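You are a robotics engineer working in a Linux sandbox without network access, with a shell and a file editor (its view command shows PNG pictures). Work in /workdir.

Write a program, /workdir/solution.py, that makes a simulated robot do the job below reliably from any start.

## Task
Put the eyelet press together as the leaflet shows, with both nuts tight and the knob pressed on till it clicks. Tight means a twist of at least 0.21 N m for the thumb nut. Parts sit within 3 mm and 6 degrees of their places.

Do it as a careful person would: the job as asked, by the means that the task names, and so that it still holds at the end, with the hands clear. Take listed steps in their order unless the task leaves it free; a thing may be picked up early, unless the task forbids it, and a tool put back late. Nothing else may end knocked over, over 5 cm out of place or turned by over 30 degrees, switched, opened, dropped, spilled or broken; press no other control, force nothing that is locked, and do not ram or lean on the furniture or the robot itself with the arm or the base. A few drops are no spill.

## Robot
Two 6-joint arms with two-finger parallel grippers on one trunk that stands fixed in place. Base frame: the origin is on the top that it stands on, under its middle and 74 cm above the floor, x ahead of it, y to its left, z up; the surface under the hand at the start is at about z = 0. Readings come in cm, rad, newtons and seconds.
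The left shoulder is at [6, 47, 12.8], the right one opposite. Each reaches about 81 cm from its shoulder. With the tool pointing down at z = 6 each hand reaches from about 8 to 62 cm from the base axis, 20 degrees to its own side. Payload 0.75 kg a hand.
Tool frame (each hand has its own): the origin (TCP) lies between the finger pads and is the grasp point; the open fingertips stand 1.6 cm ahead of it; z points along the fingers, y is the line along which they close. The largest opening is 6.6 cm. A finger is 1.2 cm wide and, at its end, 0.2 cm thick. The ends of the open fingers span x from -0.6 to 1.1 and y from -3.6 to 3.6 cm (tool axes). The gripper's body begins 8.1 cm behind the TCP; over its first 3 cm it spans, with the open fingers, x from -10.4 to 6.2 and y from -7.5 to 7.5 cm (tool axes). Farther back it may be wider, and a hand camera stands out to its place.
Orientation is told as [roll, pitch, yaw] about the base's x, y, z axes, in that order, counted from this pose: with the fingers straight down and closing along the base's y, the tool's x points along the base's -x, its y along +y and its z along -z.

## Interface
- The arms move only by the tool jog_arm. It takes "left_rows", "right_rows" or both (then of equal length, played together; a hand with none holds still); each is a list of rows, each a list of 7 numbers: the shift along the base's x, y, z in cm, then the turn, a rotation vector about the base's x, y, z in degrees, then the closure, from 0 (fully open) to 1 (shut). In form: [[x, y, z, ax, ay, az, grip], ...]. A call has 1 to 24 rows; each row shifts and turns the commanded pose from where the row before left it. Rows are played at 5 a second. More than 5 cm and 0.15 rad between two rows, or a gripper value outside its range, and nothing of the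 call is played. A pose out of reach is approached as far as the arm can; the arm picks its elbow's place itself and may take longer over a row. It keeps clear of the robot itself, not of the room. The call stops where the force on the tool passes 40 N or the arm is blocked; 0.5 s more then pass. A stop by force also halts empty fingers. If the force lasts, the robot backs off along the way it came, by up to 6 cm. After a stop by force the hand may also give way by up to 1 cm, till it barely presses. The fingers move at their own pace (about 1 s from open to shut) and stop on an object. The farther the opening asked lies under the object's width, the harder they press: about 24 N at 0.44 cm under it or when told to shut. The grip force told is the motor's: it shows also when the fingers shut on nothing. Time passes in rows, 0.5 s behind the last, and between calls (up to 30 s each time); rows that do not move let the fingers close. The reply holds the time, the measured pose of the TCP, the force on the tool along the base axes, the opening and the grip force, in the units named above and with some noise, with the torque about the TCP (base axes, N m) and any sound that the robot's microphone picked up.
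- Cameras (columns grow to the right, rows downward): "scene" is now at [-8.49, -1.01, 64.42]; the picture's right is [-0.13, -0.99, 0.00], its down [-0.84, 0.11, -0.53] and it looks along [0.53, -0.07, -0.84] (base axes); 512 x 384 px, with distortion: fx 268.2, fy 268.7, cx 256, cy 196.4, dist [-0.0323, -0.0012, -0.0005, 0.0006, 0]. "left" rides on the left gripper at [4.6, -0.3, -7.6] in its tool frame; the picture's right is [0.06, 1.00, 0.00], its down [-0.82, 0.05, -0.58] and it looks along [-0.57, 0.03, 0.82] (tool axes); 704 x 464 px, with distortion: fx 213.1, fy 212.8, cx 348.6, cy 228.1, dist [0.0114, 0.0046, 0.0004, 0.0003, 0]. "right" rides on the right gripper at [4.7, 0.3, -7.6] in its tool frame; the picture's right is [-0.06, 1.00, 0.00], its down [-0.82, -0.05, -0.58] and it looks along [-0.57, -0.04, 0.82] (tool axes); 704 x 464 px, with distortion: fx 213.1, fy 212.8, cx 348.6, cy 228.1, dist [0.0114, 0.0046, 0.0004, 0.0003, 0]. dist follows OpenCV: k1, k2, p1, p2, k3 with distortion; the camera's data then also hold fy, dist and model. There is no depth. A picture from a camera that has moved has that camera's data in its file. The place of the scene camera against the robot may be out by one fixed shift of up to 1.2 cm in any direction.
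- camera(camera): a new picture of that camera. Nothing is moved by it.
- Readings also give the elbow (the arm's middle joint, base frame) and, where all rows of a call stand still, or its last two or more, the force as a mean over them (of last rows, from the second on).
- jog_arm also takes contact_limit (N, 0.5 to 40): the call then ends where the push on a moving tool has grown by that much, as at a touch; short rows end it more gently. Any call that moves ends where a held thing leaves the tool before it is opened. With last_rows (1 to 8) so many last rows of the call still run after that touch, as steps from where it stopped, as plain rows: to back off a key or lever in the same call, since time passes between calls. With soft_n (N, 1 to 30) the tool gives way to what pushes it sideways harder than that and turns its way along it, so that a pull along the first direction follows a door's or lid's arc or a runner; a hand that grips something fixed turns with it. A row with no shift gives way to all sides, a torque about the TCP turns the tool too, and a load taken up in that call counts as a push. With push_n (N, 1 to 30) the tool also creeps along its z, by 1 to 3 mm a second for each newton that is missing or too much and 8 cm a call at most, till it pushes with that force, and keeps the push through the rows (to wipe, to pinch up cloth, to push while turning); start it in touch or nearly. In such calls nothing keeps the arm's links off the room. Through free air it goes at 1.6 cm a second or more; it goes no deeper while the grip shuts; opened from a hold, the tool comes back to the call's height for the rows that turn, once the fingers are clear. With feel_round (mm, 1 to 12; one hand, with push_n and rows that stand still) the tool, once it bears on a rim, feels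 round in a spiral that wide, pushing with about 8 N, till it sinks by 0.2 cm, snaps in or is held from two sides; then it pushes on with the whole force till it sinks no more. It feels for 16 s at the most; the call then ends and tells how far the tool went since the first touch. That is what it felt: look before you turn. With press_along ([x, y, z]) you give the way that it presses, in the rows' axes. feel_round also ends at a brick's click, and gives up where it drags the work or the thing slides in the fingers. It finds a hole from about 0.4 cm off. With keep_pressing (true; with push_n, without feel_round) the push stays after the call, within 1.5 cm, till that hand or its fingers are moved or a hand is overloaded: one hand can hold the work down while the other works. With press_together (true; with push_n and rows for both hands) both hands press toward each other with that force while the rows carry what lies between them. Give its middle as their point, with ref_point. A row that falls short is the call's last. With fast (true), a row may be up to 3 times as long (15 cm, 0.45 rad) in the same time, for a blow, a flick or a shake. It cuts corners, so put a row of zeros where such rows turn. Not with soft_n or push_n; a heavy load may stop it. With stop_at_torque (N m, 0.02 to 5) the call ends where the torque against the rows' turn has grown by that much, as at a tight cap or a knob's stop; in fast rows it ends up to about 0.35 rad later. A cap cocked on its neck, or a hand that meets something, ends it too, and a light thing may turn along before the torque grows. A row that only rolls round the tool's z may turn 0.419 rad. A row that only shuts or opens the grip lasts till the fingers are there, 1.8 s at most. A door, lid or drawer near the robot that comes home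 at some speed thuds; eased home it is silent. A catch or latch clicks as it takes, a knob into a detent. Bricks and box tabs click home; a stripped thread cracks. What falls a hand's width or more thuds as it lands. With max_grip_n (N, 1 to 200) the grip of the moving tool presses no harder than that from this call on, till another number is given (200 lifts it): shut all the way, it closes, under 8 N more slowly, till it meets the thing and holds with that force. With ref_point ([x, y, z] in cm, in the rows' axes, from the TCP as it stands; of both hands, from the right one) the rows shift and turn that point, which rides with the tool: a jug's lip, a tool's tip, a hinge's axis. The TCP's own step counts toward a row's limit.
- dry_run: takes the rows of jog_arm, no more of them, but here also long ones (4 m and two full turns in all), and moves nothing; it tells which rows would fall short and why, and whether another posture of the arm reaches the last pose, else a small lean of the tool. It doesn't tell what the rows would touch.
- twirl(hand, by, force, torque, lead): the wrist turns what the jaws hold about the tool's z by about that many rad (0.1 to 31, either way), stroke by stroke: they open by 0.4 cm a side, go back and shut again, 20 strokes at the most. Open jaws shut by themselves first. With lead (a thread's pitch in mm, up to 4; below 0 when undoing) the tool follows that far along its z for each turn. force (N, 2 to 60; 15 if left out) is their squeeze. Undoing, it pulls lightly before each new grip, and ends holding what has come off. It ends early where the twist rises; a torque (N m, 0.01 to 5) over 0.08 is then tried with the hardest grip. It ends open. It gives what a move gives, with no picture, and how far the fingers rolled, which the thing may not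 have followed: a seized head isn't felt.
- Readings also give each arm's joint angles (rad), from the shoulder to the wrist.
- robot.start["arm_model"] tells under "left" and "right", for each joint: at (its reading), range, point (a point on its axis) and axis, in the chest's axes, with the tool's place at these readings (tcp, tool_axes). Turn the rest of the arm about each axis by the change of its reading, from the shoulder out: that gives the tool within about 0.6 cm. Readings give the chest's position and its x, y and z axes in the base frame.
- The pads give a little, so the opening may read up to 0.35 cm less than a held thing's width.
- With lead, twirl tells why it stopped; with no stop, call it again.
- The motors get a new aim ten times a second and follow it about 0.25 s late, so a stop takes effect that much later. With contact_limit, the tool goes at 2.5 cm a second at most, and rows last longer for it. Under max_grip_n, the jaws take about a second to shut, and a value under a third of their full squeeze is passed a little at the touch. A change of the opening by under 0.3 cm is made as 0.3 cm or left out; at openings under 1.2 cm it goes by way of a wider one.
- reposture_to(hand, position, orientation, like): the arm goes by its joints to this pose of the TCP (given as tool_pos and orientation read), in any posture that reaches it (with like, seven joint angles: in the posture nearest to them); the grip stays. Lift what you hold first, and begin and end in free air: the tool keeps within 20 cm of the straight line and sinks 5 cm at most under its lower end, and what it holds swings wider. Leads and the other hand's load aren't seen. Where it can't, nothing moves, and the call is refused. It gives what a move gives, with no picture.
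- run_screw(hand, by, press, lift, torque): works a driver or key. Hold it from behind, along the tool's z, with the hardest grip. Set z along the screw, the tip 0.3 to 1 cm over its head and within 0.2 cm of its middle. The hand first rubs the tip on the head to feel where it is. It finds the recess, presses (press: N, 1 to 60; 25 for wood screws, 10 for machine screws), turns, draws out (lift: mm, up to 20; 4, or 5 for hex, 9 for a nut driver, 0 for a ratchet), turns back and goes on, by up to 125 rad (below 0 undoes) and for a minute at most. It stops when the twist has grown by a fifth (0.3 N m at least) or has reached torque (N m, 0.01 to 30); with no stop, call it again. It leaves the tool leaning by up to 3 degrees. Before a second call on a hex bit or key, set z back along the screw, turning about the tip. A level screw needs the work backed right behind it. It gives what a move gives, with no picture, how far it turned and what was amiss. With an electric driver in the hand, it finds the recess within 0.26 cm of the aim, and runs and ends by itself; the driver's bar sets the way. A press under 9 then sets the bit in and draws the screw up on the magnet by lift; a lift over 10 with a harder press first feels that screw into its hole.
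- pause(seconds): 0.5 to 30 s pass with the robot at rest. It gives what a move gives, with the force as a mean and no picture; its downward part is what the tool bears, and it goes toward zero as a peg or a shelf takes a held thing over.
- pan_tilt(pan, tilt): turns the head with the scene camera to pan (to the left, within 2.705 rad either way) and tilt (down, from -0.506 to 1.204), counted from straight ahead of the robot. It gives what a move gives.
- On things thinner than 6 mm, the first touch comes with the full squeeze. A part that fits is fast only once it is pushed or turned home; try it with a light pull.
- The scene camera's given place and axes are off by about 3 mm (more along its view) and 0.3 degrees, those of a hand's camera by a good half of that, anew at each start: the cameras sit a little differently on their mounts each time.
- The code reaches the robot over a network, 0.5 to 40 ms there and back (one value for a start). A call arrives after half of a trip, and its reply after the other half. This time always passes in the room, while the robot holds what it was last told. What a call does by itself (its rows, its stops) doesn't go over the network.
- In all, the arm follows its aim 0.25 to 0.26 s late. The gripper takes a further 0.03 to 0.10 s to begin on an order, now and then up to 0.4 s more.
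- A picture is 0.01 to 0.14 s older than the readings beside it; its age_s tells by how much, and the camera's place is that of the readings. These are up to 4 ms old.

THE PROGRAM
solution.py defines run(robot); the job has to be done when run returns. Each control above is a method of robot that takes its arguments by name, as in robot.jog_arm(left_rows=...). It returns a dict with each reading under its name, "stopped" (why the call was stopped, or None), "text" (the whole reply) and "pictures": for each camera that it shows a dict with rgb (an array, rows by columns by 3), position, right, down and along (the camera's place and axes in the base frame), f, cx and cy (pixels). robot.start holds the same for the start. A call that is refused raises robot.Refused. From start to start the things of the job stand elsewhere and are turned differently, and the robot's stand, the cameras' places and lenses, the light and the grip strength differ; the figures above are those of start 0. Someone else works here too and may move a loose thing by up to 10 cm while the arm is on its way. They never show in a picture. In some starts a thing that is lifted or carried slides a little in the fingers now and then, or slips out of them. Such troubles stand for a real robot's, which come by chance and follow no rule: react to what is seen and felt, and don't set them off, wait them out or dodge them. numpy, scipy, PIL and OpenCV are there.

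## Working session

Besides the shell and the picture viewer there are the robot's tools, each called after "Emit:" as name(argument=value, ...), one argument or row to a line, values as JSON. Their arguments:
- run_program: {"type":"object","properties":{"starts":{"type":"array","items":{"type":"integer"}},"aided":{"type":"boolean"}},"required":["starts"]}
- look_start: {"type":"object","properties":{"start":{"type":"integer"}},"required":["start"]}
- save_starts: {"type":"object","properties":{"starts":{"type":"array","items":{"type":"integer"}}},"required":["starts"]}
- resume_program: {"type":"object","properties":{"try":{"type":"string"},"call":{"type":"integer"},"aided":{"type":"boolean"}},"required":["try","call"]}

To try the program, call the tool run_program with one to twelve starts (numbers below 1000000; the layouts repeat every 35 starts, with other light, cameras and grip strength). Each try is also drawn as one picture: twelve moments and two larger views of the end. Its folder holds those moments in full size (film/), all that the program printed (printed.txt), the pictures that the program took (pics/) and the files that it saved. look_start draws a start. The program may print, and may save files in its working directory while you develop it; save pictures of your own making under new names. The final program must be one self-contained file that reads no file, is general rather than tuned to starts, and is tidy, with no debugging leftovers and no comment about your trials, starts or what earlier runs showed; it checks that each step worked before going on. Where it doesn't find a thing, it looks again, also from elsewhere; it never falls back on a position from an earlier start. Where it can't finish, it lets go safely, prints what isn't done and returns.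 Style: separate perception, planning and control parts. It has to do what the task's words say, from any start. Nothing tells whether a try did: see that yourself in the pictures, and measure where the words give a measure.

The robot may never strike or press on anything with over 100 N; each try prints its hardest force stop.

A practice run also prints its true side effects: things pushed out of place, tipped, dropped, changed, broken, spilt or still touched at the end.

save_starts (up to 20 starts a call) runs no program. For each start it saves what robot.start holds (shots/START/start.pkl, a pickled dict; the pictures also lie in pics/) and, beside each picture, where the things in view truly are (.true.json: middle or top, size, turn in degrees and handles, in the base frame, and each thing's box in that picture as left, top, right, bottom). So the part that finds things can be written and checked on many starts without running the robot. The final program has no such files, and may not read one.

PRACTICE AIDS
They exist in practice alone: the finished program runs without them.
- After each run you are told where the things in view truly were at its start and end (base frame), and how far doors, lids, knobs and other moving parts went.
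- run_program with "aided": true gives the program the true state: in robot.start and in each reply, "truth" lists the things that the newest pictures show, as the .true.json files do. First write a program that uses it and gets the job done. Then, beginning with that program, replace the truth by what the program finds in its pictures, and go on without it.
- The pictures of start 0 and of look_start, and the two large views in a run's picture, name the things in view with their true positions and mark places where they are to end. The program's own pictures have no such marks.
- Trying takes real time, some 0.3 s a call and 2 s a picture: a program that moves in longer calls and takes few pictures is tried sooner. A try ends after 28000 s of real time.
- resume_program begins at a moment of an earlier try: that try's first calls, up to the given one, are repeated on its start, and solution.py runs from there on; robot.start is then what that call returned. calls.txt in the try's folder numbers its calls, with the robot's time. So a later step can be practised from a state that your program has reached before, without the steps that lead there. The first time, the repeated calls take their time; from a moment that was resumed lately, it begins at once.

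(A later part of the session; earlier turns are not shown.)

```bash
cd /workdir && cat src/e_world.py src/f_plan.py
```

```text
# ======================================================================================
# Perception, second half: what lies where.
# ======================================================================================

class World:
    """What is known of the work place. The bed fixes the frame, even if its board slides."""

    def __init__(self):
        self.bed = self.board = self.leaflet = None
        self.parts = [Part(step.kind) for step in LEAFLET]
        self.seated = []

    @property
    def fixture(self):
        return [self.bed, self.board, *self.seated]

    @property
    def things(self):
        return [self.bed, self.board, self.leaflet, *(p for p in self.parts if p.pose is not None)]

    def fix(self, part):
        """Count a part as seated; it is then known well enough to be passed closely."""
        self.seated.append(part)
        part.berth = self.bed.berth

    def host(self, step):
        return next((part for part in self.seated if part.kind is step.host), None)

    def seat(self, step):
        """Where a step's part belongs, given how its host sits."""
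        if step.host is None:
            return self.bed.pose @ step.seat
        hosts_seat = next(earlier.seat for earlier in LEAFLET if earlier.kind is step.host)
        return self.host(step).pose @ inv(hosts_seat) @ step.seat

    def register(self, view, doubt):
        """Refine a view's pose on the bed, the board and the seated parts."""
        return Alignment(view, [view], self.fixture, self.things, doubt, 4).search().refine()

    def refit(self, part, views, *guesses):
        """Fit a part from guesses, each a pose and its covariance; later ones have to be clearly better.

        Returns the share of its edges that the views bear out.
        """
        if part.kind is SPRING:
            views = views + [view.stripes(part) for view in views]
        fits = []
        for part.pose, covariance in guesses:
            fit = Alignment(part, views, [part], self.things, covariance, 2).search().refine()
            fits.append((fit.agreement - 0.07 * bool(fits), fit.agreement, part.pose))
        _, agreement, part.pose = max(fits, key=lambda fit: fit[0])
        return agreement


# ======================================================================================
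# Planning: clear routes, grasps, and where the free hand watches from.
# ======================================================================================

class Mishap(Exception):
    """A step went otherwise than planned."""


class Obstacles:
    """Things to keep clear of. Room is the gap beyond a thing's berth, told up to AMPLE."""

    AMPLE = 3.0

    def __init__(self, bodies):
        self.bodies = bodies
        self.skeletons = [body.skeleton for body in bodies]
        self.reach = np.array([[body.berth + self.AMPLE] for body in bodies])
        self.low = np.array([points.min(0) for points in self.skeletons]) - self.reach
        self.high = np.array([points.max(0) for points in self.skeletons]) + self.reach

    def room(self, movers):
        """The room that the movers have at each obstacle."""
        room = np.full(len(self.bodies), self.AMPLE)
        for mover in movers:
            points = mover.skeleton
            low, high = points.min(0), points.max(0)
            for i in np.flatnonzero(((high > self.low) & (low < self.high)).all(1)):
                body, theirs = self.bodies[i], self.skeletons[i]
                ours = points[((points > self.low[i]) & (points < self.high[i])).all(1)]
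                theirs = theirs[((theirs > low - self.reach[i]) & (theirs < high + self.reach[i])).all(1)]
                for solid, near in ((body, ours), (mover, theirs)):
                    if len(near):
                        room[i] = min(room[i], solid.distance(near).min() - body.berth)
        return room

    def room_for_arm(self, linkage, tool, opening, load=None):
        """The same for an arm, with its own upper arm last. The load's pose is in tool axes."""
        *movers, upper_arm, _ = linkage.bodies(tool, opening)
        own = upper_arm.distance(np.vstack([body.corners for body in movers[:3]])).min() - 2.0
        if load:
            movers.append(Body(load.shape, tool @ load.pose))
        return np.r_[self.room(movers), min(own, self.AMPLE)]


def between(A, B, share):
    return nudged(A, share * gap(A, B))


def drawn_in(linkage, tool, reach):
    """The tool pose drawn level toward the shoulder till the wrist is within reach of it."""
    wrist = tool[:3, 3] - linkage.HAND * tool[:3, 2] - linkage.shoulder
    excess = norm(wrist[:2]) - math.sqrt(max(reach ** 2 - wrist[2] ** 2, 20.0 ** 2))
    return shifted(tool, -max(excess, 0) * unit(wrist * [1, 1, 0]))


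class Router:
    """Finds a clear way for one arm, as one tool pose for each row; slower where it is tight."""

    MARGIN = 1.2

    def __init__(self, linkage, obstacles, opening, load):
        self.linkage, self.obstacles, self.opening, self.load = linkage, obstacles, opening, load

    def room(self, tool):
        return self.obstacles.room_for_arm(self.linkage, tool, self.opening, self.load).min()

    def _escape(self, tool):
        """The end of the roomiest short straight move out of a tight place."""
        def roominess(end):
            rooms = [self.room(between(tool, end, share)) for share in (0.15, 0.35, 0.6, 1)]
            return min(rooms) + 0.2 * rooms[-1] - 0.05 * self.linkage.strain(end)

        directions = [tipped(azimuth, EZ) @ tipped(slant) @ EZ
                      for azimuth in range(0, 360, 45) for slant in (35, 70)]
        return max((shifted(tool, 4.5 * way) for way in (EZ, -tool[:3, 2], *directions)), key=roominess)

    def _ways_out(self, tool):
        ways, firsts = [], [[tool], [tool, shifted(tool, -5 * tool[:3, 2])]]
        if self.room(tool) < self.MARGIN:
            firsts.append([tool, self._escape(tool)])
        for first in firsts:
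            ways.append(first)
            for height in (10, 16, 22, 28, 34):
                rise = height - first[-1][2, 3]
                if rise > 1:
                    high = drawn_in(self.linkage, shifted(first[-1], rise * EZ), 58.5)
                    ways.append(first + [high])
        return ways + [way + [drawn_in(self.linkage, way[-1], 44)] for way in ways
                       if way[-1][2, 3] > 15]

    def _length(self, A, B):
        step = gap(A, B)
        return norm(step[:3]) + 10 * norm(step[3:])

    def _leg(self, A, B, needed):
        """The poses from A to B, or None if they come too near to something."""
        qa, qb = self.linkage.joints(A), self.linkage.joints(B)
        straight = norm(gap(A, B)[3:]) < 0.1 and abs(qa[0] - qb[0]) < 0.3
        shares = np.linspace(0, 1, 9)

        def at(share):
            return between(A, B, share) if straight else self.linkage.tool(qa + share * (qb - qa))

        steps = [gap(*pair) for pair in itertools.pairwise(map(at, shares))]
        lengths = np.cumsum([0] + [max(norm(s[:3]), 32 * norm(s[3:])) + 1e-6 for s in steps])
        poses, done, room = [], 0.0, self.room(A)
        while done < lengths[-1]:
            done += np.clip(1.0 + 1.3 * room, 1.0, 3.6 if self.load else 4.4)
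            tool = at(np.interp(done, lengths, shares))
            room = self.room(tool)
            if room < needed(tool):
                return None
            poses.append(tool)
        return poses

    def route(self, start, goal):
        ends = [(start, min(self.room(start), 0.1)), (goal, self.room(goal))]

        def needed(tool):
            return min(self.MARGIN, *(room - 0.15 + 0.1 * max(self._length(end, tool) - 4, 0)
                                      for end, room in ends))

        outs, ins = ([way for way in self._ways_out(end)
                      if all(self.linkage.strain(T) < np.inf for T in way[1:])]
                     for end in (start, goal))
        options = [list(itertools.pairwise(a + b[::-1])) for a in outs for b in ins]
        legs = {}
        for option in sorted(options, key=lambda pairs: sum(self._length(*p) + 1 for p in pairs)):
            keys = [A.tobytes() + B.tobytes() for A, B in option]
            if any(legs.get(key, []) is None for key in keys):
                continue
            for key, (A, B) in zip(keys, option):
                legs[key] = legs.get(key) or self._leg(A, B, needed)
                if legs[key] is None:
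                    break
            else:
                return [tool for key in keys for tool in legs[key]]
        return None


PAD = np.array([0.2, 0, FINGERTIP])     # the point between the fingertips, in tool axes
LOOK_FROM = 4.5                         # how far short of a grasp the hand takes its last look
HOVER = 2.0                             # how far short of its first gate a part arrives


def backed(tool, distance):
    return shifted(tool, -distance * tool[:3, 2])


@dataclass(eq=False)
class Grasp:
    tool: np.ndarray    # in the part's frame
    width: float
    cost: float

    @property
    def wide(self):
        return self.width + 1.6

    @property
    def loose(self):
        return self.width + 0.7


@lru_cache(maxsize=None)
def grasps_of(kind):
    itself, grasps = Obstacles([Body(kind.shape, pose(), 0)]), []
    bites = ((0.3, 0.5), (0.7, 0.0), (1.2, 0.15))
    for hold, degrees, (bite, cost) in itertools.product(kind.holds, range(-180, 180, 10), bites):
        height, closing, width = hold
        along = tipped(degrees, closing) @ (-EZ if abs(closing[2]) < 0.5 else EX)
        R = np.c_[np.cross(closing, along), closing, along]
        tool = pose(height * EZ - R @ (PAD - bite * EZ), R)
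        bodies = [*fingers_at(tool, width + 0.1), *fingers_at(backed(tool, 2), width + 0.4),
                  Body(GRIPPER, backed(tool, -1.5))]
        if itself.room(bodies).min() > 0:
            grasps.append(Grasp(tool, width, cost))
    return grasps


def squared_up(part, tool, grasp):
    """The pose in which the pads leave a part as they close on it."""
    at = part.nearest_twin(part.pose, tool @ inv(grasp.tool))
    pads = at @ grasp.tool @ pose(EZ)
    aside = (tool[:3, 3] - pads[:3, 3]) @ tool[:3, 1]
    squared = nudged(pads, np.r_[aside * tool[:3, 1], rotvec(swing(pads[:3, 1], tool[:3, 1]))])
    return squared @ inv(pads) @ at


class Station:
    """A pose in which a part rests, with what it costs to hold it there in each way."""

    def __init__(self, kind, at, hands):
        self.hands, self.grasps = hands, grasps_of(kind)    # a hand is a linkage with its obstacles
        self.tools = np.array([[at @ S @ g.tool for S in kind.symmetries] for g in self.grasps])
        self.costs = np.full((len(hands), *self.tools.shape[:2]), np.inf)
        for grasp, twin in np.argwhere(self.tools[:, :, 2, 2] < -0.3):
            tool = self.tools[grasp, twin]
            lean = math.acos(min(-tool[2, 2], 1))
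            for hand, (linkage, _) in enumerate(hands):
                self.costs[hand, grasp, twin] = linkage.strain(tool) + lean ** 2
        self.checked = set()

    def check(self, hand, grasp):
        """Look into the best twin for a hand and grasp; False if that changes its cost."""
        way = hand, grasp, self.costs[hand, grasp].argmin()
        if way in self.checked:
            return True
        self.checked.add(way)
        self.costs[way] += self.trouble(*self.hands[hand], self.grasps[grasp], self.tools[way[1:]])
        return False

    def tool(self, hand, grasp):
        return self.tools[grasp, self.costs[hand, grasp].argmin()]

    def trouble(self, linkage, obstacles, grasp, tool):
        worst = 0.0
        for at in (tool, backed(tool, 2), backed(tool, LOOK_FROM), shifted(tool, 3 * EZ)):
            room = obstacles.room_for_arm(linkage, at, grasp.wide).min()
            if room < 0:
                return np.inf
            worst = max(worst, 0.5 * linkage.strain(at) + 2 * max(0.4 - room, 0))
        return worst


class Seat(Station):
    """A part's place in the press."""

    def __init__(self, step, at, hands):
        super().__init__(step.kind, at, hands)
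        self.step, self.axis = step, at[:3, 2]

    def shortfall(self, linkage, obstacles, grasp, tool):
        """How far short of the seat the fingers have to let go."""
        for short in np.arange(self.step.snug, self.step.drop + 0.01, 0.2):
            at = shifted(tool, short * self.axis)
            if obstacles.room_for_arm(linkage, at, grasp.loose).min() > 0:
                return short
        return np.inf

    def trouble(self, linkage, obstacles, grasp, tool):
        short = self.shortfall(linkage, obstacles, grasp, tool)
        if short == np.inf:
            return np.inf
        worst = 0.0
        for at in (backed(shifted(tool, short * self.axis), 2),
                   shifted(tool, (self.step.gates[0] + HOVER) * self.axis)):
            if obstacles.room_for_arm(linkage, at, grasp.loose).min() < 0:
                return np.inf
            worst = max(worst, linkage.strain(at))
        return 0.5 * worst + short


@dataclass(eq=False)
class Move:
    """Taking a part and leaving it elsewhere."""

    hand: int
    grasp: Grasp
    take: np.ndarray
    leave: np.ndarray
    target: Station


def first_move(source, stops, seat, regrasps):
    """The first move of the cheapest way from source to seat with so many regrasps at stops."""
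    grasp_costs = np.array([grasp.cost for grasp in source.grasps])
    best = {station: station.costs.min(2) for station in (source, *stops, seat)}
    for _ in range(6000):
        layers = [[source], *[stops] * regrasps, [seat]]
        arrived, trail = np.zeros(1), []
        for here, there in itertools.pairwise(layers):
            taking, leaving = (np.array([best[s] + grasp_costs / 2 for s in layer]).reshape(len(layer), -1)
                               for layer in (here, there))
            holding = arrived[:, None] + taking
            total = holding.min(0) + leaving
            arrived = total.min(1)
            trail.append((here, there, holding.argmin(0), total.argmin(1)))
        if arrived[0] == np.inf:
            return None
        index, sound = 0, True
        for here, there, came_from, held_by in reversed(trail):
            way = divmod(held_by[index], len(grasp_costs))
            target, index = there[index], came_from[held_by[index]]
            for station in (target, here[index]):
                sound &= station.check(*way)
                best[station][way] = station.costs[way].min()
        if sound:
            return Move(way[0], source.grasps[way[1]], source.tool(*way), target.tool(*way), target)
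    return None


class HoleSearch:
    """Where to try next for a hole that may lie a little off the place where it was seen."""

    DOUBT, CAPTURE = 0.08, 0.07

    def __init__(self, axis):
        ticks = np.linspace(-0.24, 0.24, 13)
        self.places = np.array(list(itertools.product(ticks, ticks, [0]))) @ swing(EZ, axis).T
        self.axis = axis
        self.belief = self._near(np.zeros(3), self.DOUBT)

    def _near(self, offset, width):
        return np.exp(-(np.cross(self.places - offset, self.axis) ** 2).sum(1) / (2 * width ** 2))

    def best(self):
        return max(self.places, key=lambda place: self.belief @ self._near(place, self.CAPTURE))

    def missed_at(self, offset):
        self.belief *= 1 - 0.9 * self._near(offset, self.CAPTURE)


def gazing(eye, target, mount):
    """The tool pose whose camera is at eye and has the target just beyond the fingertips."""
    sight = unit(target - eye)
    across = unit(np.cross(EZ, sight))
    along = tipped(22, across) @ sight
    R = np.c_[np.cross(across, along), across, along]
    return pose(eye - R @ mount[:3, 3], R)


def vantages(arm, obstacles, target, merit):
    """Tool poses from which to watch a target, the best first; merit rates a pose from 0 to 1."""
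    options = [(-0.25, arm.pose)]
    for azimuth, pitch, distance in itertools.product(range(0, 360, 15), (12, 25, 40, 55), (16, 20, 26)):
        eye = target + distance * tipped(azimuth, EZ) @ tipped(-pitch) @ EX
        tool = gazing(eye, target, arm.mount)
        options.append((0.1 * arm.linkage.strain(tool), tool))
    rated = [(merit(tool) * (1 - cost), tool) for cost, tool in options if cost < 0.6]
    for _, tool in sorted(rated, key=lambda option: -option[0]):
        if obstacles.room_for_arm(arm.linkage, tool, arm.opening).min() > 1.0:
            yield tool
```

```bash
cd /workdir && cat src/g_control.py
```

```text
# ======================================================================================
# Control: one arm with its gripper and camera.
# ======================================================================================

class Arm:
    """Moves a hand to true poses, making up for the soft joints' sag and friction."""

    def __init__(self, robot, name):
        self.robot, self.name = robot, name
        self.side = 1 if name == "left" else -1
        self.linkage = Linkage(self.side)
        self.deviation = Deviation(self.linkage)
        self.held, self.load = None, None   # the part in the fingers, and its body in tool axes
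        self.q = self.picture = self.read_mount = self.mount = None
        self.heard = ""
        self._read(robot.start)
        self.closure = float(np.clip(1 - self.opening / FULL_OPENING, 0, 1))
        self._forget_command()

    @property
    def pose(self):
        return self.deviation.true_pose(self.q)

    @property
    def bodies(self):
        return self.linkage.bodies(self.pose, self.opening)

    @property
    def lag(self):
        return self.linkage.joints(self.command) - self.q

    def _read(self, reply):
        roll, pitch, yaw = reply[f"{self.name}_orientation"]
        turn = rot(EZ * yaw) @ rot(EY * pitch) @ rot(EX * roll) @ POINTING_DOWN
        angles = np.delete(reply[f"{self.name}_joint angles"], 2)
        angles[[0, 3, 5]] *= -self.side
        self._set_reading(pose(reply[f"{self.name}_tool_pos"], turn), angles)
        self.opening = reply[f"{self.name}_opening"]
        self.twist = -turn[:, 2] @ reply[f"{self.name}_moment"]
        self.heard = reply.get("text", "")

    def _set_reading(self, tool, angles):
        """Merge the rounded readings of the tool's pose and of the joints."""
        weights = np.repeat([0.08, 1], 3)
        J = weights[:, None] * self.linkage.jacobian(angles)
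        error = weights * gap(self.linkage.tool(angles), tool)
        q = angles + np.linalg.solve(J.T @ J + np.eye(6), J.T @ error)
        self.deviation.travel(0 if self.q is None else norm(q - self.q))
        self.q = q
        self.carry_along()

    def carry_along(self):
        if self.held:
            self.held.pose = self.pose @ self.load.pose

    def note_hold(self, part):
        """Take the part, where it is now, to be fixed in the fingers; None for empty fingers."""
        self.held, self.load = part, part and Body(part.shape, inv(self.pose) @ part.pose)

    def _forget_command(self):
        self.command = self.linkage.tool(self.q)
        self.trim = np.zeros(6)

    def take_command(self):
        """Command the present pose outright, so that later rows count from a known one."""
        self._forget_command()
        R = self.command[:3, :3] @ POINTING_DOWN
        angles = [math.atan2(R[2, 1], R[2, 2]), -math.asin(R[2, 0]), yaw_of(R)]
        self._read(self.robot.reposture_to(hand=self.name, position=self.command[:3, 3].tolist(),
                                           orientation=angles))

    def _jog(self, commands, longest_turn=0.149, **options):
        """Play one row, or more if it is too long, to each commanded pose."""
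        rows = []
        for command in commands:
            step = gap(self.command, command)
            count = int(max(norm(step[:3]) / 4.95, norm(step[3:]) / longest_turn)) + 1
            rows += [np.r_[step[:3] / count, step[3:] / count / DEG, self.closure].tolist()] * count
            self.command = command
        for first in range(0, len(rows), 24):
            reply = self.robot.jog_arm(**{f"{self.name}_rows": rows[first:first + 24]}, **options)
            self._read(reply)
            if reply["stopped"]:
                self._forget_command()
                raise Mishap(f"the {self.name} arm stopped: {reply['stopped']}")

    def follow(self, path):
        """Go through true poses, one for each row."""
        q, lag, commands = self.deviation.joints_for(nudged(self.pose, self.trim)), self.lag, []
        for tool in path:
            before, q = q, self.deviation.joints_for(nudged(tool, self.trim))
            lag = (lag + 20 * (q - before)).clip(*self.linkage.slack(q))
            commands.append(self.linkage.tool(q + lag))
        self._jog(commands)

    def glide(self, goal, stride=0.7):
        """A short straight move."""
        start, step = self.pose, gap(self.pose, goal)
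        count = int(max(norm(step[:3]), 15 * norm(step[3:])) / stride) + 1
        self.follow([between(start, goal, share) for share in np.r_[0.2, 1:count + 1] / count])

    def withdraw(self, shift):
        self.trim = np.zeros(6)
        self.glide(shifted(self.pose, shift))

    def aim(self, goal, direction, point, tolerance=0.07):
        """Come up to a pose along a direction, again and again, till a point of the tool is in line.

        Each run-up turns every joint the same way, so that what it misses by can be trimmed away.
        """
        back = shifted(goal, -0.7 * direction)
        end = self.deviation.joints_for(goal)
        run = end - self.deviation.joints_for(back)
        run[:3] = np.copysign(np.abs(run[:3]).clip(0.007), run[:3])
        run_up = [self.deviation.true_pose(end - share * run) for share in (1, 1, 0.5, 0.15, 0)]
        for attempt in range(6):
            self.follow([back] + run_up)
            self.trim += (0.35 if self.trim.any() else 0.7) * gap(self.pose, goal).clip(-0.3, 0.3)
            miss = np.cross(apply(goal, point) - apply(self.pose, point), direction)
            if norm(miss) < tolerance * (1 + 0.15 * attempt):
                return

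    def slide(self, goal, direction, stride=0.8):
        """Go on along a direction up to a pose, giving way sideways; returns how far is left."""
        while (left := gap(self.pose, goal)[:3] @ direction) > 0.1:
            start, step = self.pose, min(stride, left + 0.05)
            in_line = between(start, shifted(goal, -left * direction), 0.5)
            self.follow([shifted(in_line, share * step * direction) for share in (0.5, 1)])
            if gap(start, self.pose)[:3] @ direction < 0.5 * step:
                break
        return gap(self.pose, goal)[:3] @ direction

    def press(self, force, point=PAD, at=None):
        """Bear on what a point of the tool touches with a force in N, which may be none at all."""
        q = self.q if at is None else self.deviation.joints_for(at)
        torques = np.r_[force, np.cross(self.pose[:3, :3] @ point, force)] @ self.linkage.jacobian(q)
        command = self.linkage.tool(q + self.linkage.slack(q).mean(0) + self.linkage.SOFTNESS * torques)
        self._jog([between(self.command, command, share) for share in (0.25, 0.5, 0.75, 1)])

    def relax(self):
        self.press(np.zeros(3))

    def set_opening(self, opening):
        closure = float(np.clip(1 - opening / FULL_OPENING, 0, 1))
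        if abs(closure - self.closure) > 0.01:
            self.closure = closure
            self._jog([self.command])

    def rolled(self, tool, angle):
        """A tool pose turned about its own z till the last joint is at an angle."""
        return tool @ pose(rotation=rot((angle - self.deviation.joints_for(tool)[5]) * EZ))

    def roll(self, tool, angle, stride):
        """Turn the last joint to an angle while the others rest, in balance, at a pose."""
        q = self.deviation.joints_for(nudged(tool, self.trim))
        rest = (q + self.linkage.slack(q).mean(0))[:5]
        angles = np.linspace(self.q[5], angle, int(abs(angle - self.q[5]) / stride) + 2)
        self._jog([self.linkage.tool(np.r_[rest, each]) for each in angles], longest_turn=0.415)

    def settle(self, goal, tolerance):
        """Trim away what the hand has drifted off a pose."""
        for _ in range(4):
            drift = gap(self.pose, goal)
            self.trim[:3] += 0.4 * drift[:3].clip(-0.3, 0.3)
            if norm(drift[:3] * [1, 1, 0.6]) < tolerance:
                return
            self.glide(goal)

    def _take_picture(self):
        self.picture = self.robot.camera(camera=self.name)["pictures"][self.name]

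    def calibrate_camera(self):
        """Find the camera's true place on the hand from the fingers in its picture."""
        self._take_picture()
        self.read_mount = inv(self.linkage.tool(self.q)) @ camera_pose(self.picture)
        view = View(self.picture, self.read_mount, pose(), [])
        fingers = fingers_at(pose(), self.opening)
        Alignment(view, [view], fingers, [], spread(0.17, 0.17)).search().refine()
        self.mount = view.pose

    def view_from(self, tool, others):
        """The last picture's camera at a tool pose, with the robot's parts that may be in the way."""
        own = self.linkage.bodies(tool, self.opening)
        return View(self.picture, tool, self.mount, own[:2] + own[4:] + others + [MAST])

    def view(self, others):
        self._take_picture()
        self._set_reading(camera_pose(self.picture) @ inv(self.read_mount), self.q)
        return self.view_from(self.pose, others)
```

```bash
cd /workdir && cat src/h_task.py
```

```text
# ======================================================================================
# The job.
# ======================================================================================

class Cell:
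    """Both arms among the things: looking and getting about."""

    def __init__(self, robot):
        self.robot, self.world = robot, World()
        self.arms = [Arm(robot, "left"), Arm(robot, "right")]

    def other(self, arm):
        return self.arms[arm is self.arms[0]]

    def standing(self, *ignored):
        """Everything that stays where it is."""
        bodies = [TABLE, MAST, *(arm.bodies[-1] for arm in self.arms), *self.world.things]
        return [body for body in bodies if body not in ignored]

    def _go(self, arm, goal):
        obstacles = Obstacles(self.standing(arm.held) + self.other(arm).bodies[:-1])
        path = Router(arm.linkage, obstacles, arm.opening, arm.load).route(arm.pose, goal)
        if path:
            arm.trim = np.zeros(6)
            arm.follow(path)
        return bool(path)

    def park(self, arm):
        goal = pose([20, 50 * arm.side, 24], tipped(-45 * arm.side, EZ) @ POINTING_DOWN)
        if not arm.held and norm(gap(arm.pose, goal)) > 2:
            self._go(arm, goal)

    def travel(self, arm, goal, *later):
        """Go to a tool pose; the other arm makes room for it and for any later poses."""
        other = self.other(arm)
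        in_the_way = Obstacles(other.bodies[:-1])
        if any(in_the_way.room(arm.linkage.bodies(tool, FULL_OPENING)).min() < 1 for tool in (goal, *later)):
            self.park(other)
        if not self._go(arm, goal):
            self.park(other)
            if not self._go(arm, goal):
                raise Mishap(f"no clear way for the {arm.name} arm")

    def look(self, arm):
        """A picture from a hand, placed exactly against the bed."""
        view = arm.view(self.other(arm).bodies)
        fit = self.world.register(view, arm.deviation.doubt(arm.q))
        if fit.agreement > 0.4:
            arm.deviation.learn(arm.q, view.pose, fit.information)
            arm.carry_along()
        else:
            view.pose = arm.pose
        return view

    def watch(self, arm, target, *later):
        """Bring a free hand's camera to where it adds most to what the other hand sees."""
        worker = self.other(arm)
        swept = [body for tool in (worker.pose, *later)
                 for body in worker.linkage.bodies(tool, FULL_OPENING)]
        points = target + np.array(list(itertools.product((-1.5, 0, 1.5), repeat=3)))
        theirs = unit(target - (worker.pose @ worker.mount)[:3, 3])
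        blinds = worker.bodies

        def merit(tool):
            view = arm.view_from(tool, blinds)
            sight = target - view.eye
            return (view.shows(points, [self.world.leaflet]).mean() / math.sqrt(norm(sight))
                    * norm(np.cross(unit(sight), theirs)) * norm(unit(sight)[:2]))

        arm.set_opening(FULL_OPENING)
        for tool in itertools.islice(vantages(arm, Obstacles(self.standing() + swept), target, merit), 12):
            if norm(gap(arm.pose, tool)) < 0.1 or self._go(arm, tool):
                return


class Assembler:
    """Does the steps of the leaflet, checking each."""

    def __init__(self, cell):
        self.cell, self.world, self.arms = cell, cell.world, cell.arms

    def plan(self, step, part):
        hands = [(arm.linkage, Obstacles(self.cell.standing(part))) for arm in self.arms]
        source, seat = Station(part.kind, part.pose, hands), Seat(step, self.world.seat(step), hands)
        move = first_move(source, [], seat, 0)
        if move is None:
            raise Mishap(f"no way to take the {part.kind.name} to its place")
        return move

    def pick(self, arm, part, move):
        arm.set_opening(move.grasp.wide)
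        self.cell.travel(arm, backed(move.take, LOOK_FROM), move.take)
        views = [self.cell.look(arm)]
        if self.world.refit(part, views, (part.pose, spread((0.4, 0.4, 0.06), (0.2, 0.2, 3)))) < 0.4:
            raise Mishap(f"the {part.kind.name} is not where it was")
        take = part.nearest_twin(part.pose, move.take @ inv(move.grasp.tool)) @ move.grasp.tool
        arm.glide(backed(take, 3.0))
        arm.aim(backed(take, 2.3), take[:3, 2], PAD, 0.15)
        arm.slide(take, take[:3, 2], 1.3)
        arm.set_opening(0)
        if abs(arm.opening + 0.15 - move.grasp.width) > 0.4:
            raise Mishap(f"the fingers missed the {part.kind.name}")
        part.pose = squared_up(part, arm.pose, move.grasp)
        arm.note_hold(part)
        arm.withdraw(3 * EZ)

    def measure_hold(self, arm, views):
        part, pads = arm.held, arm.pose @ pose(EZ)
        as_taken = spread_in(pads, part.pose, (0.1, 0.07, 0.1), (0.2, 0.35, 0.2))
        slid = spread_in(pads, part.pose, (0.5, 0.08, 0.5), (0.7, 8, 0.7))
        if self.world.refit(part, views, (part.pose, as_taken), (part.pose, slid)) < 0.3:
            raise Mishap(f"the {part.kind.name} has moved in the fingers")
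        arm.note_hold(part)

    def holding_at(self, arm, step, short):
        """The tool pose that holds the part on its axis, a given way short of its seat."""
        part, seat = arm.held, self.world.seat(step)
        part.pose = part.nearest_twin(part.pose, seat)
        arm.note_hold(part)
        return seat @ pose(short * EZ) @ inv(arm.load.pose)

    def line_up(self, arm, step, gate):
        for _ in range(3):
            self.measure_hold(arm, [self.cell.look(each) for each in self.arms])
            ready = self.holding_at(arm, step, gate + 1.0)
            turn = norm(gap(arm.pose, ready)[3:])
            arm.glide(ready)
            if turn < 3 * DEG:
                return

    def thread(self, arm, step, gate):
        """Get the part's leading end through a gate, by gentle tries."""
        axis = self.world.seat(step)[:3, 2]
        search = HoleSearch(axis)
        for attempt in range(14):
            if attempt % 4 == 0:
                self.line_up(arm, step, gate)
            before, within = (shifted(self.holding_at(arm, step, gate + way), search.best())
                              for way in (0.3, -0.4))
            arm.aim(before, -axis, arm.load.pose[:3, 3])
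            if arm.slide(within, -axis) < 0.18:
                return
            search.missed_at(gap(self.world.seat(step), arm.held.pose)[:3])
            arm.glide(shifted(arm.pose, 0.6 * axis))
        raise Mishap(f"the {step.kind.name} would not go in")

    def insert(self, arm, step, move):
        seat = move.target
        self.cell.travel(arm, shifted(move.leave, (step.gates[0] + HOVER) * seat.axis), move.leave)
        release = seat.shortfall(*seat.hands[move.hand], move.grasp, move.leave)
        stops = [gate + 0.8 for gate in step.gates[1:]] + [release]
        for gate, stop in zip(step.gates, stops):
            self.cell.watch(self.cell.other(arm), apply(self.world.seat(step), gate * EZ), move.leave)
            self.thread(arm, step, gate)
            for _ in range(3):
                left = arm.slide(self.holding_at(arm, step, stop), -seat.axis)
                if left < 0.2:
                    break
            if left > 0.2:
                raise Mishap(f"the {step.kind.name} stuck {left:.1f} cm short")

    def let_go(self, arm, grasp):
        arm.note_hold(None)
        arm.set_opening(grasp.loose)
        arm.withdraw(-3 * arm.pose[:3, 2])

    def check_seat(self, step, part, short=0.0):
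        seat = self.world.seat(step) @ pose(short * EZ)
        part.pose = seat
        agreement = self.world.refit(part, [self.cell.look(arm) for arm in self.arms], (seat, spread(0.1, 0.5)))
        error = gap(seat, part.nearest_twin(part.pose, seat))
        if agreement < 0.3 or norm(error[:3]) > 0.25 or norm(error[3:]) > 5 * DEG:
            raise Mishap(f"the {part.kind.name} does not sit in its place")

    def tighten(self, step):
        seat = self.world.seat(step)
        arm = min(self.arms, key=lambda each: norm(each.linkage.shoulder - seat[:3, 3]))
        last = arm.rolled(seat @ pose((0.6 + FINGERTIP) * EZ, POINTING_DOWN), 0)
        tool = backed(last, step.snug)
        self.cell.park(self.cell.other(arm))
        arm.set_opening(3.9)
        self.cell.travel(arm, backed(tool, 2.5))
        self.cell.look(arm)
        arm.aim(backed(tool, 1.3), tool[:3, 2], PAD, 0.1)
        arm.slide(tool, tool[:3, 2], 1.4)
        for stroke in range(9):
            tool = arm.rolled(backed(last, max(step.snug - 0.11 * stroke, 0)), -2.8)
            arm.roll(tool, -2.8, 0.41)
            say('back', gap(tool, arm.pose)[:3], arm.trim)
            arm.settle(tool, 0.12)
            arm.set_opening(0)
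            for to in np.linspace(-2.8, 2.8, 2 if stroke < 6 else 12)[1:]:
                arm.roll(tool, to, 0.25)
                say(gap(tool, arm.pose)[:3], '%.3f %.3f %.3f' % (arm.q[5], arm.lag[5], arm.twist), arm.opening)
                if arm.twist > 0.3:
                    break
            done = arm.twist > 0.3
            arm.set_opening(3.9)
            if done:
                break
        arm.withdraw(4 * EZ)

    def press_home(self, arm, step):
        axis, start = self.world.seat(step)[:3, 2], arm.pose
        for force in (6, 12, 18, 24, 30):
            sunk = gap(start, arm.pose)[:3] @ axis
            arm.press(-force * axis, arm.load.middle, shifted(start, sunk * axis))
            say(force, gap(start, arm.pose), _P.log[-1]['r'][arm.name + '_ft_force'])
            if "click" in arm.heard:
                break
        arm.relax()

    def do(self, step):
        part = next(p for p in self.world.parts if p.kind is step.kind and p not in self.world.seated)
        move = self.plan(step, part)
        arm = self.arms[move.hand]
        self.pick(arm, part, move)
        self.insert(arm, step, move)
        if step.kind is KNOB:
            self.press_home(arm, step)
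        self.let_go(arm, move.grasp)
        if step.kind is NUT:
            self.check_seat(step, part, step.snug)
            self.tighten(step)
        self.check_seat(step, part)
        self.world.fix(part)
```

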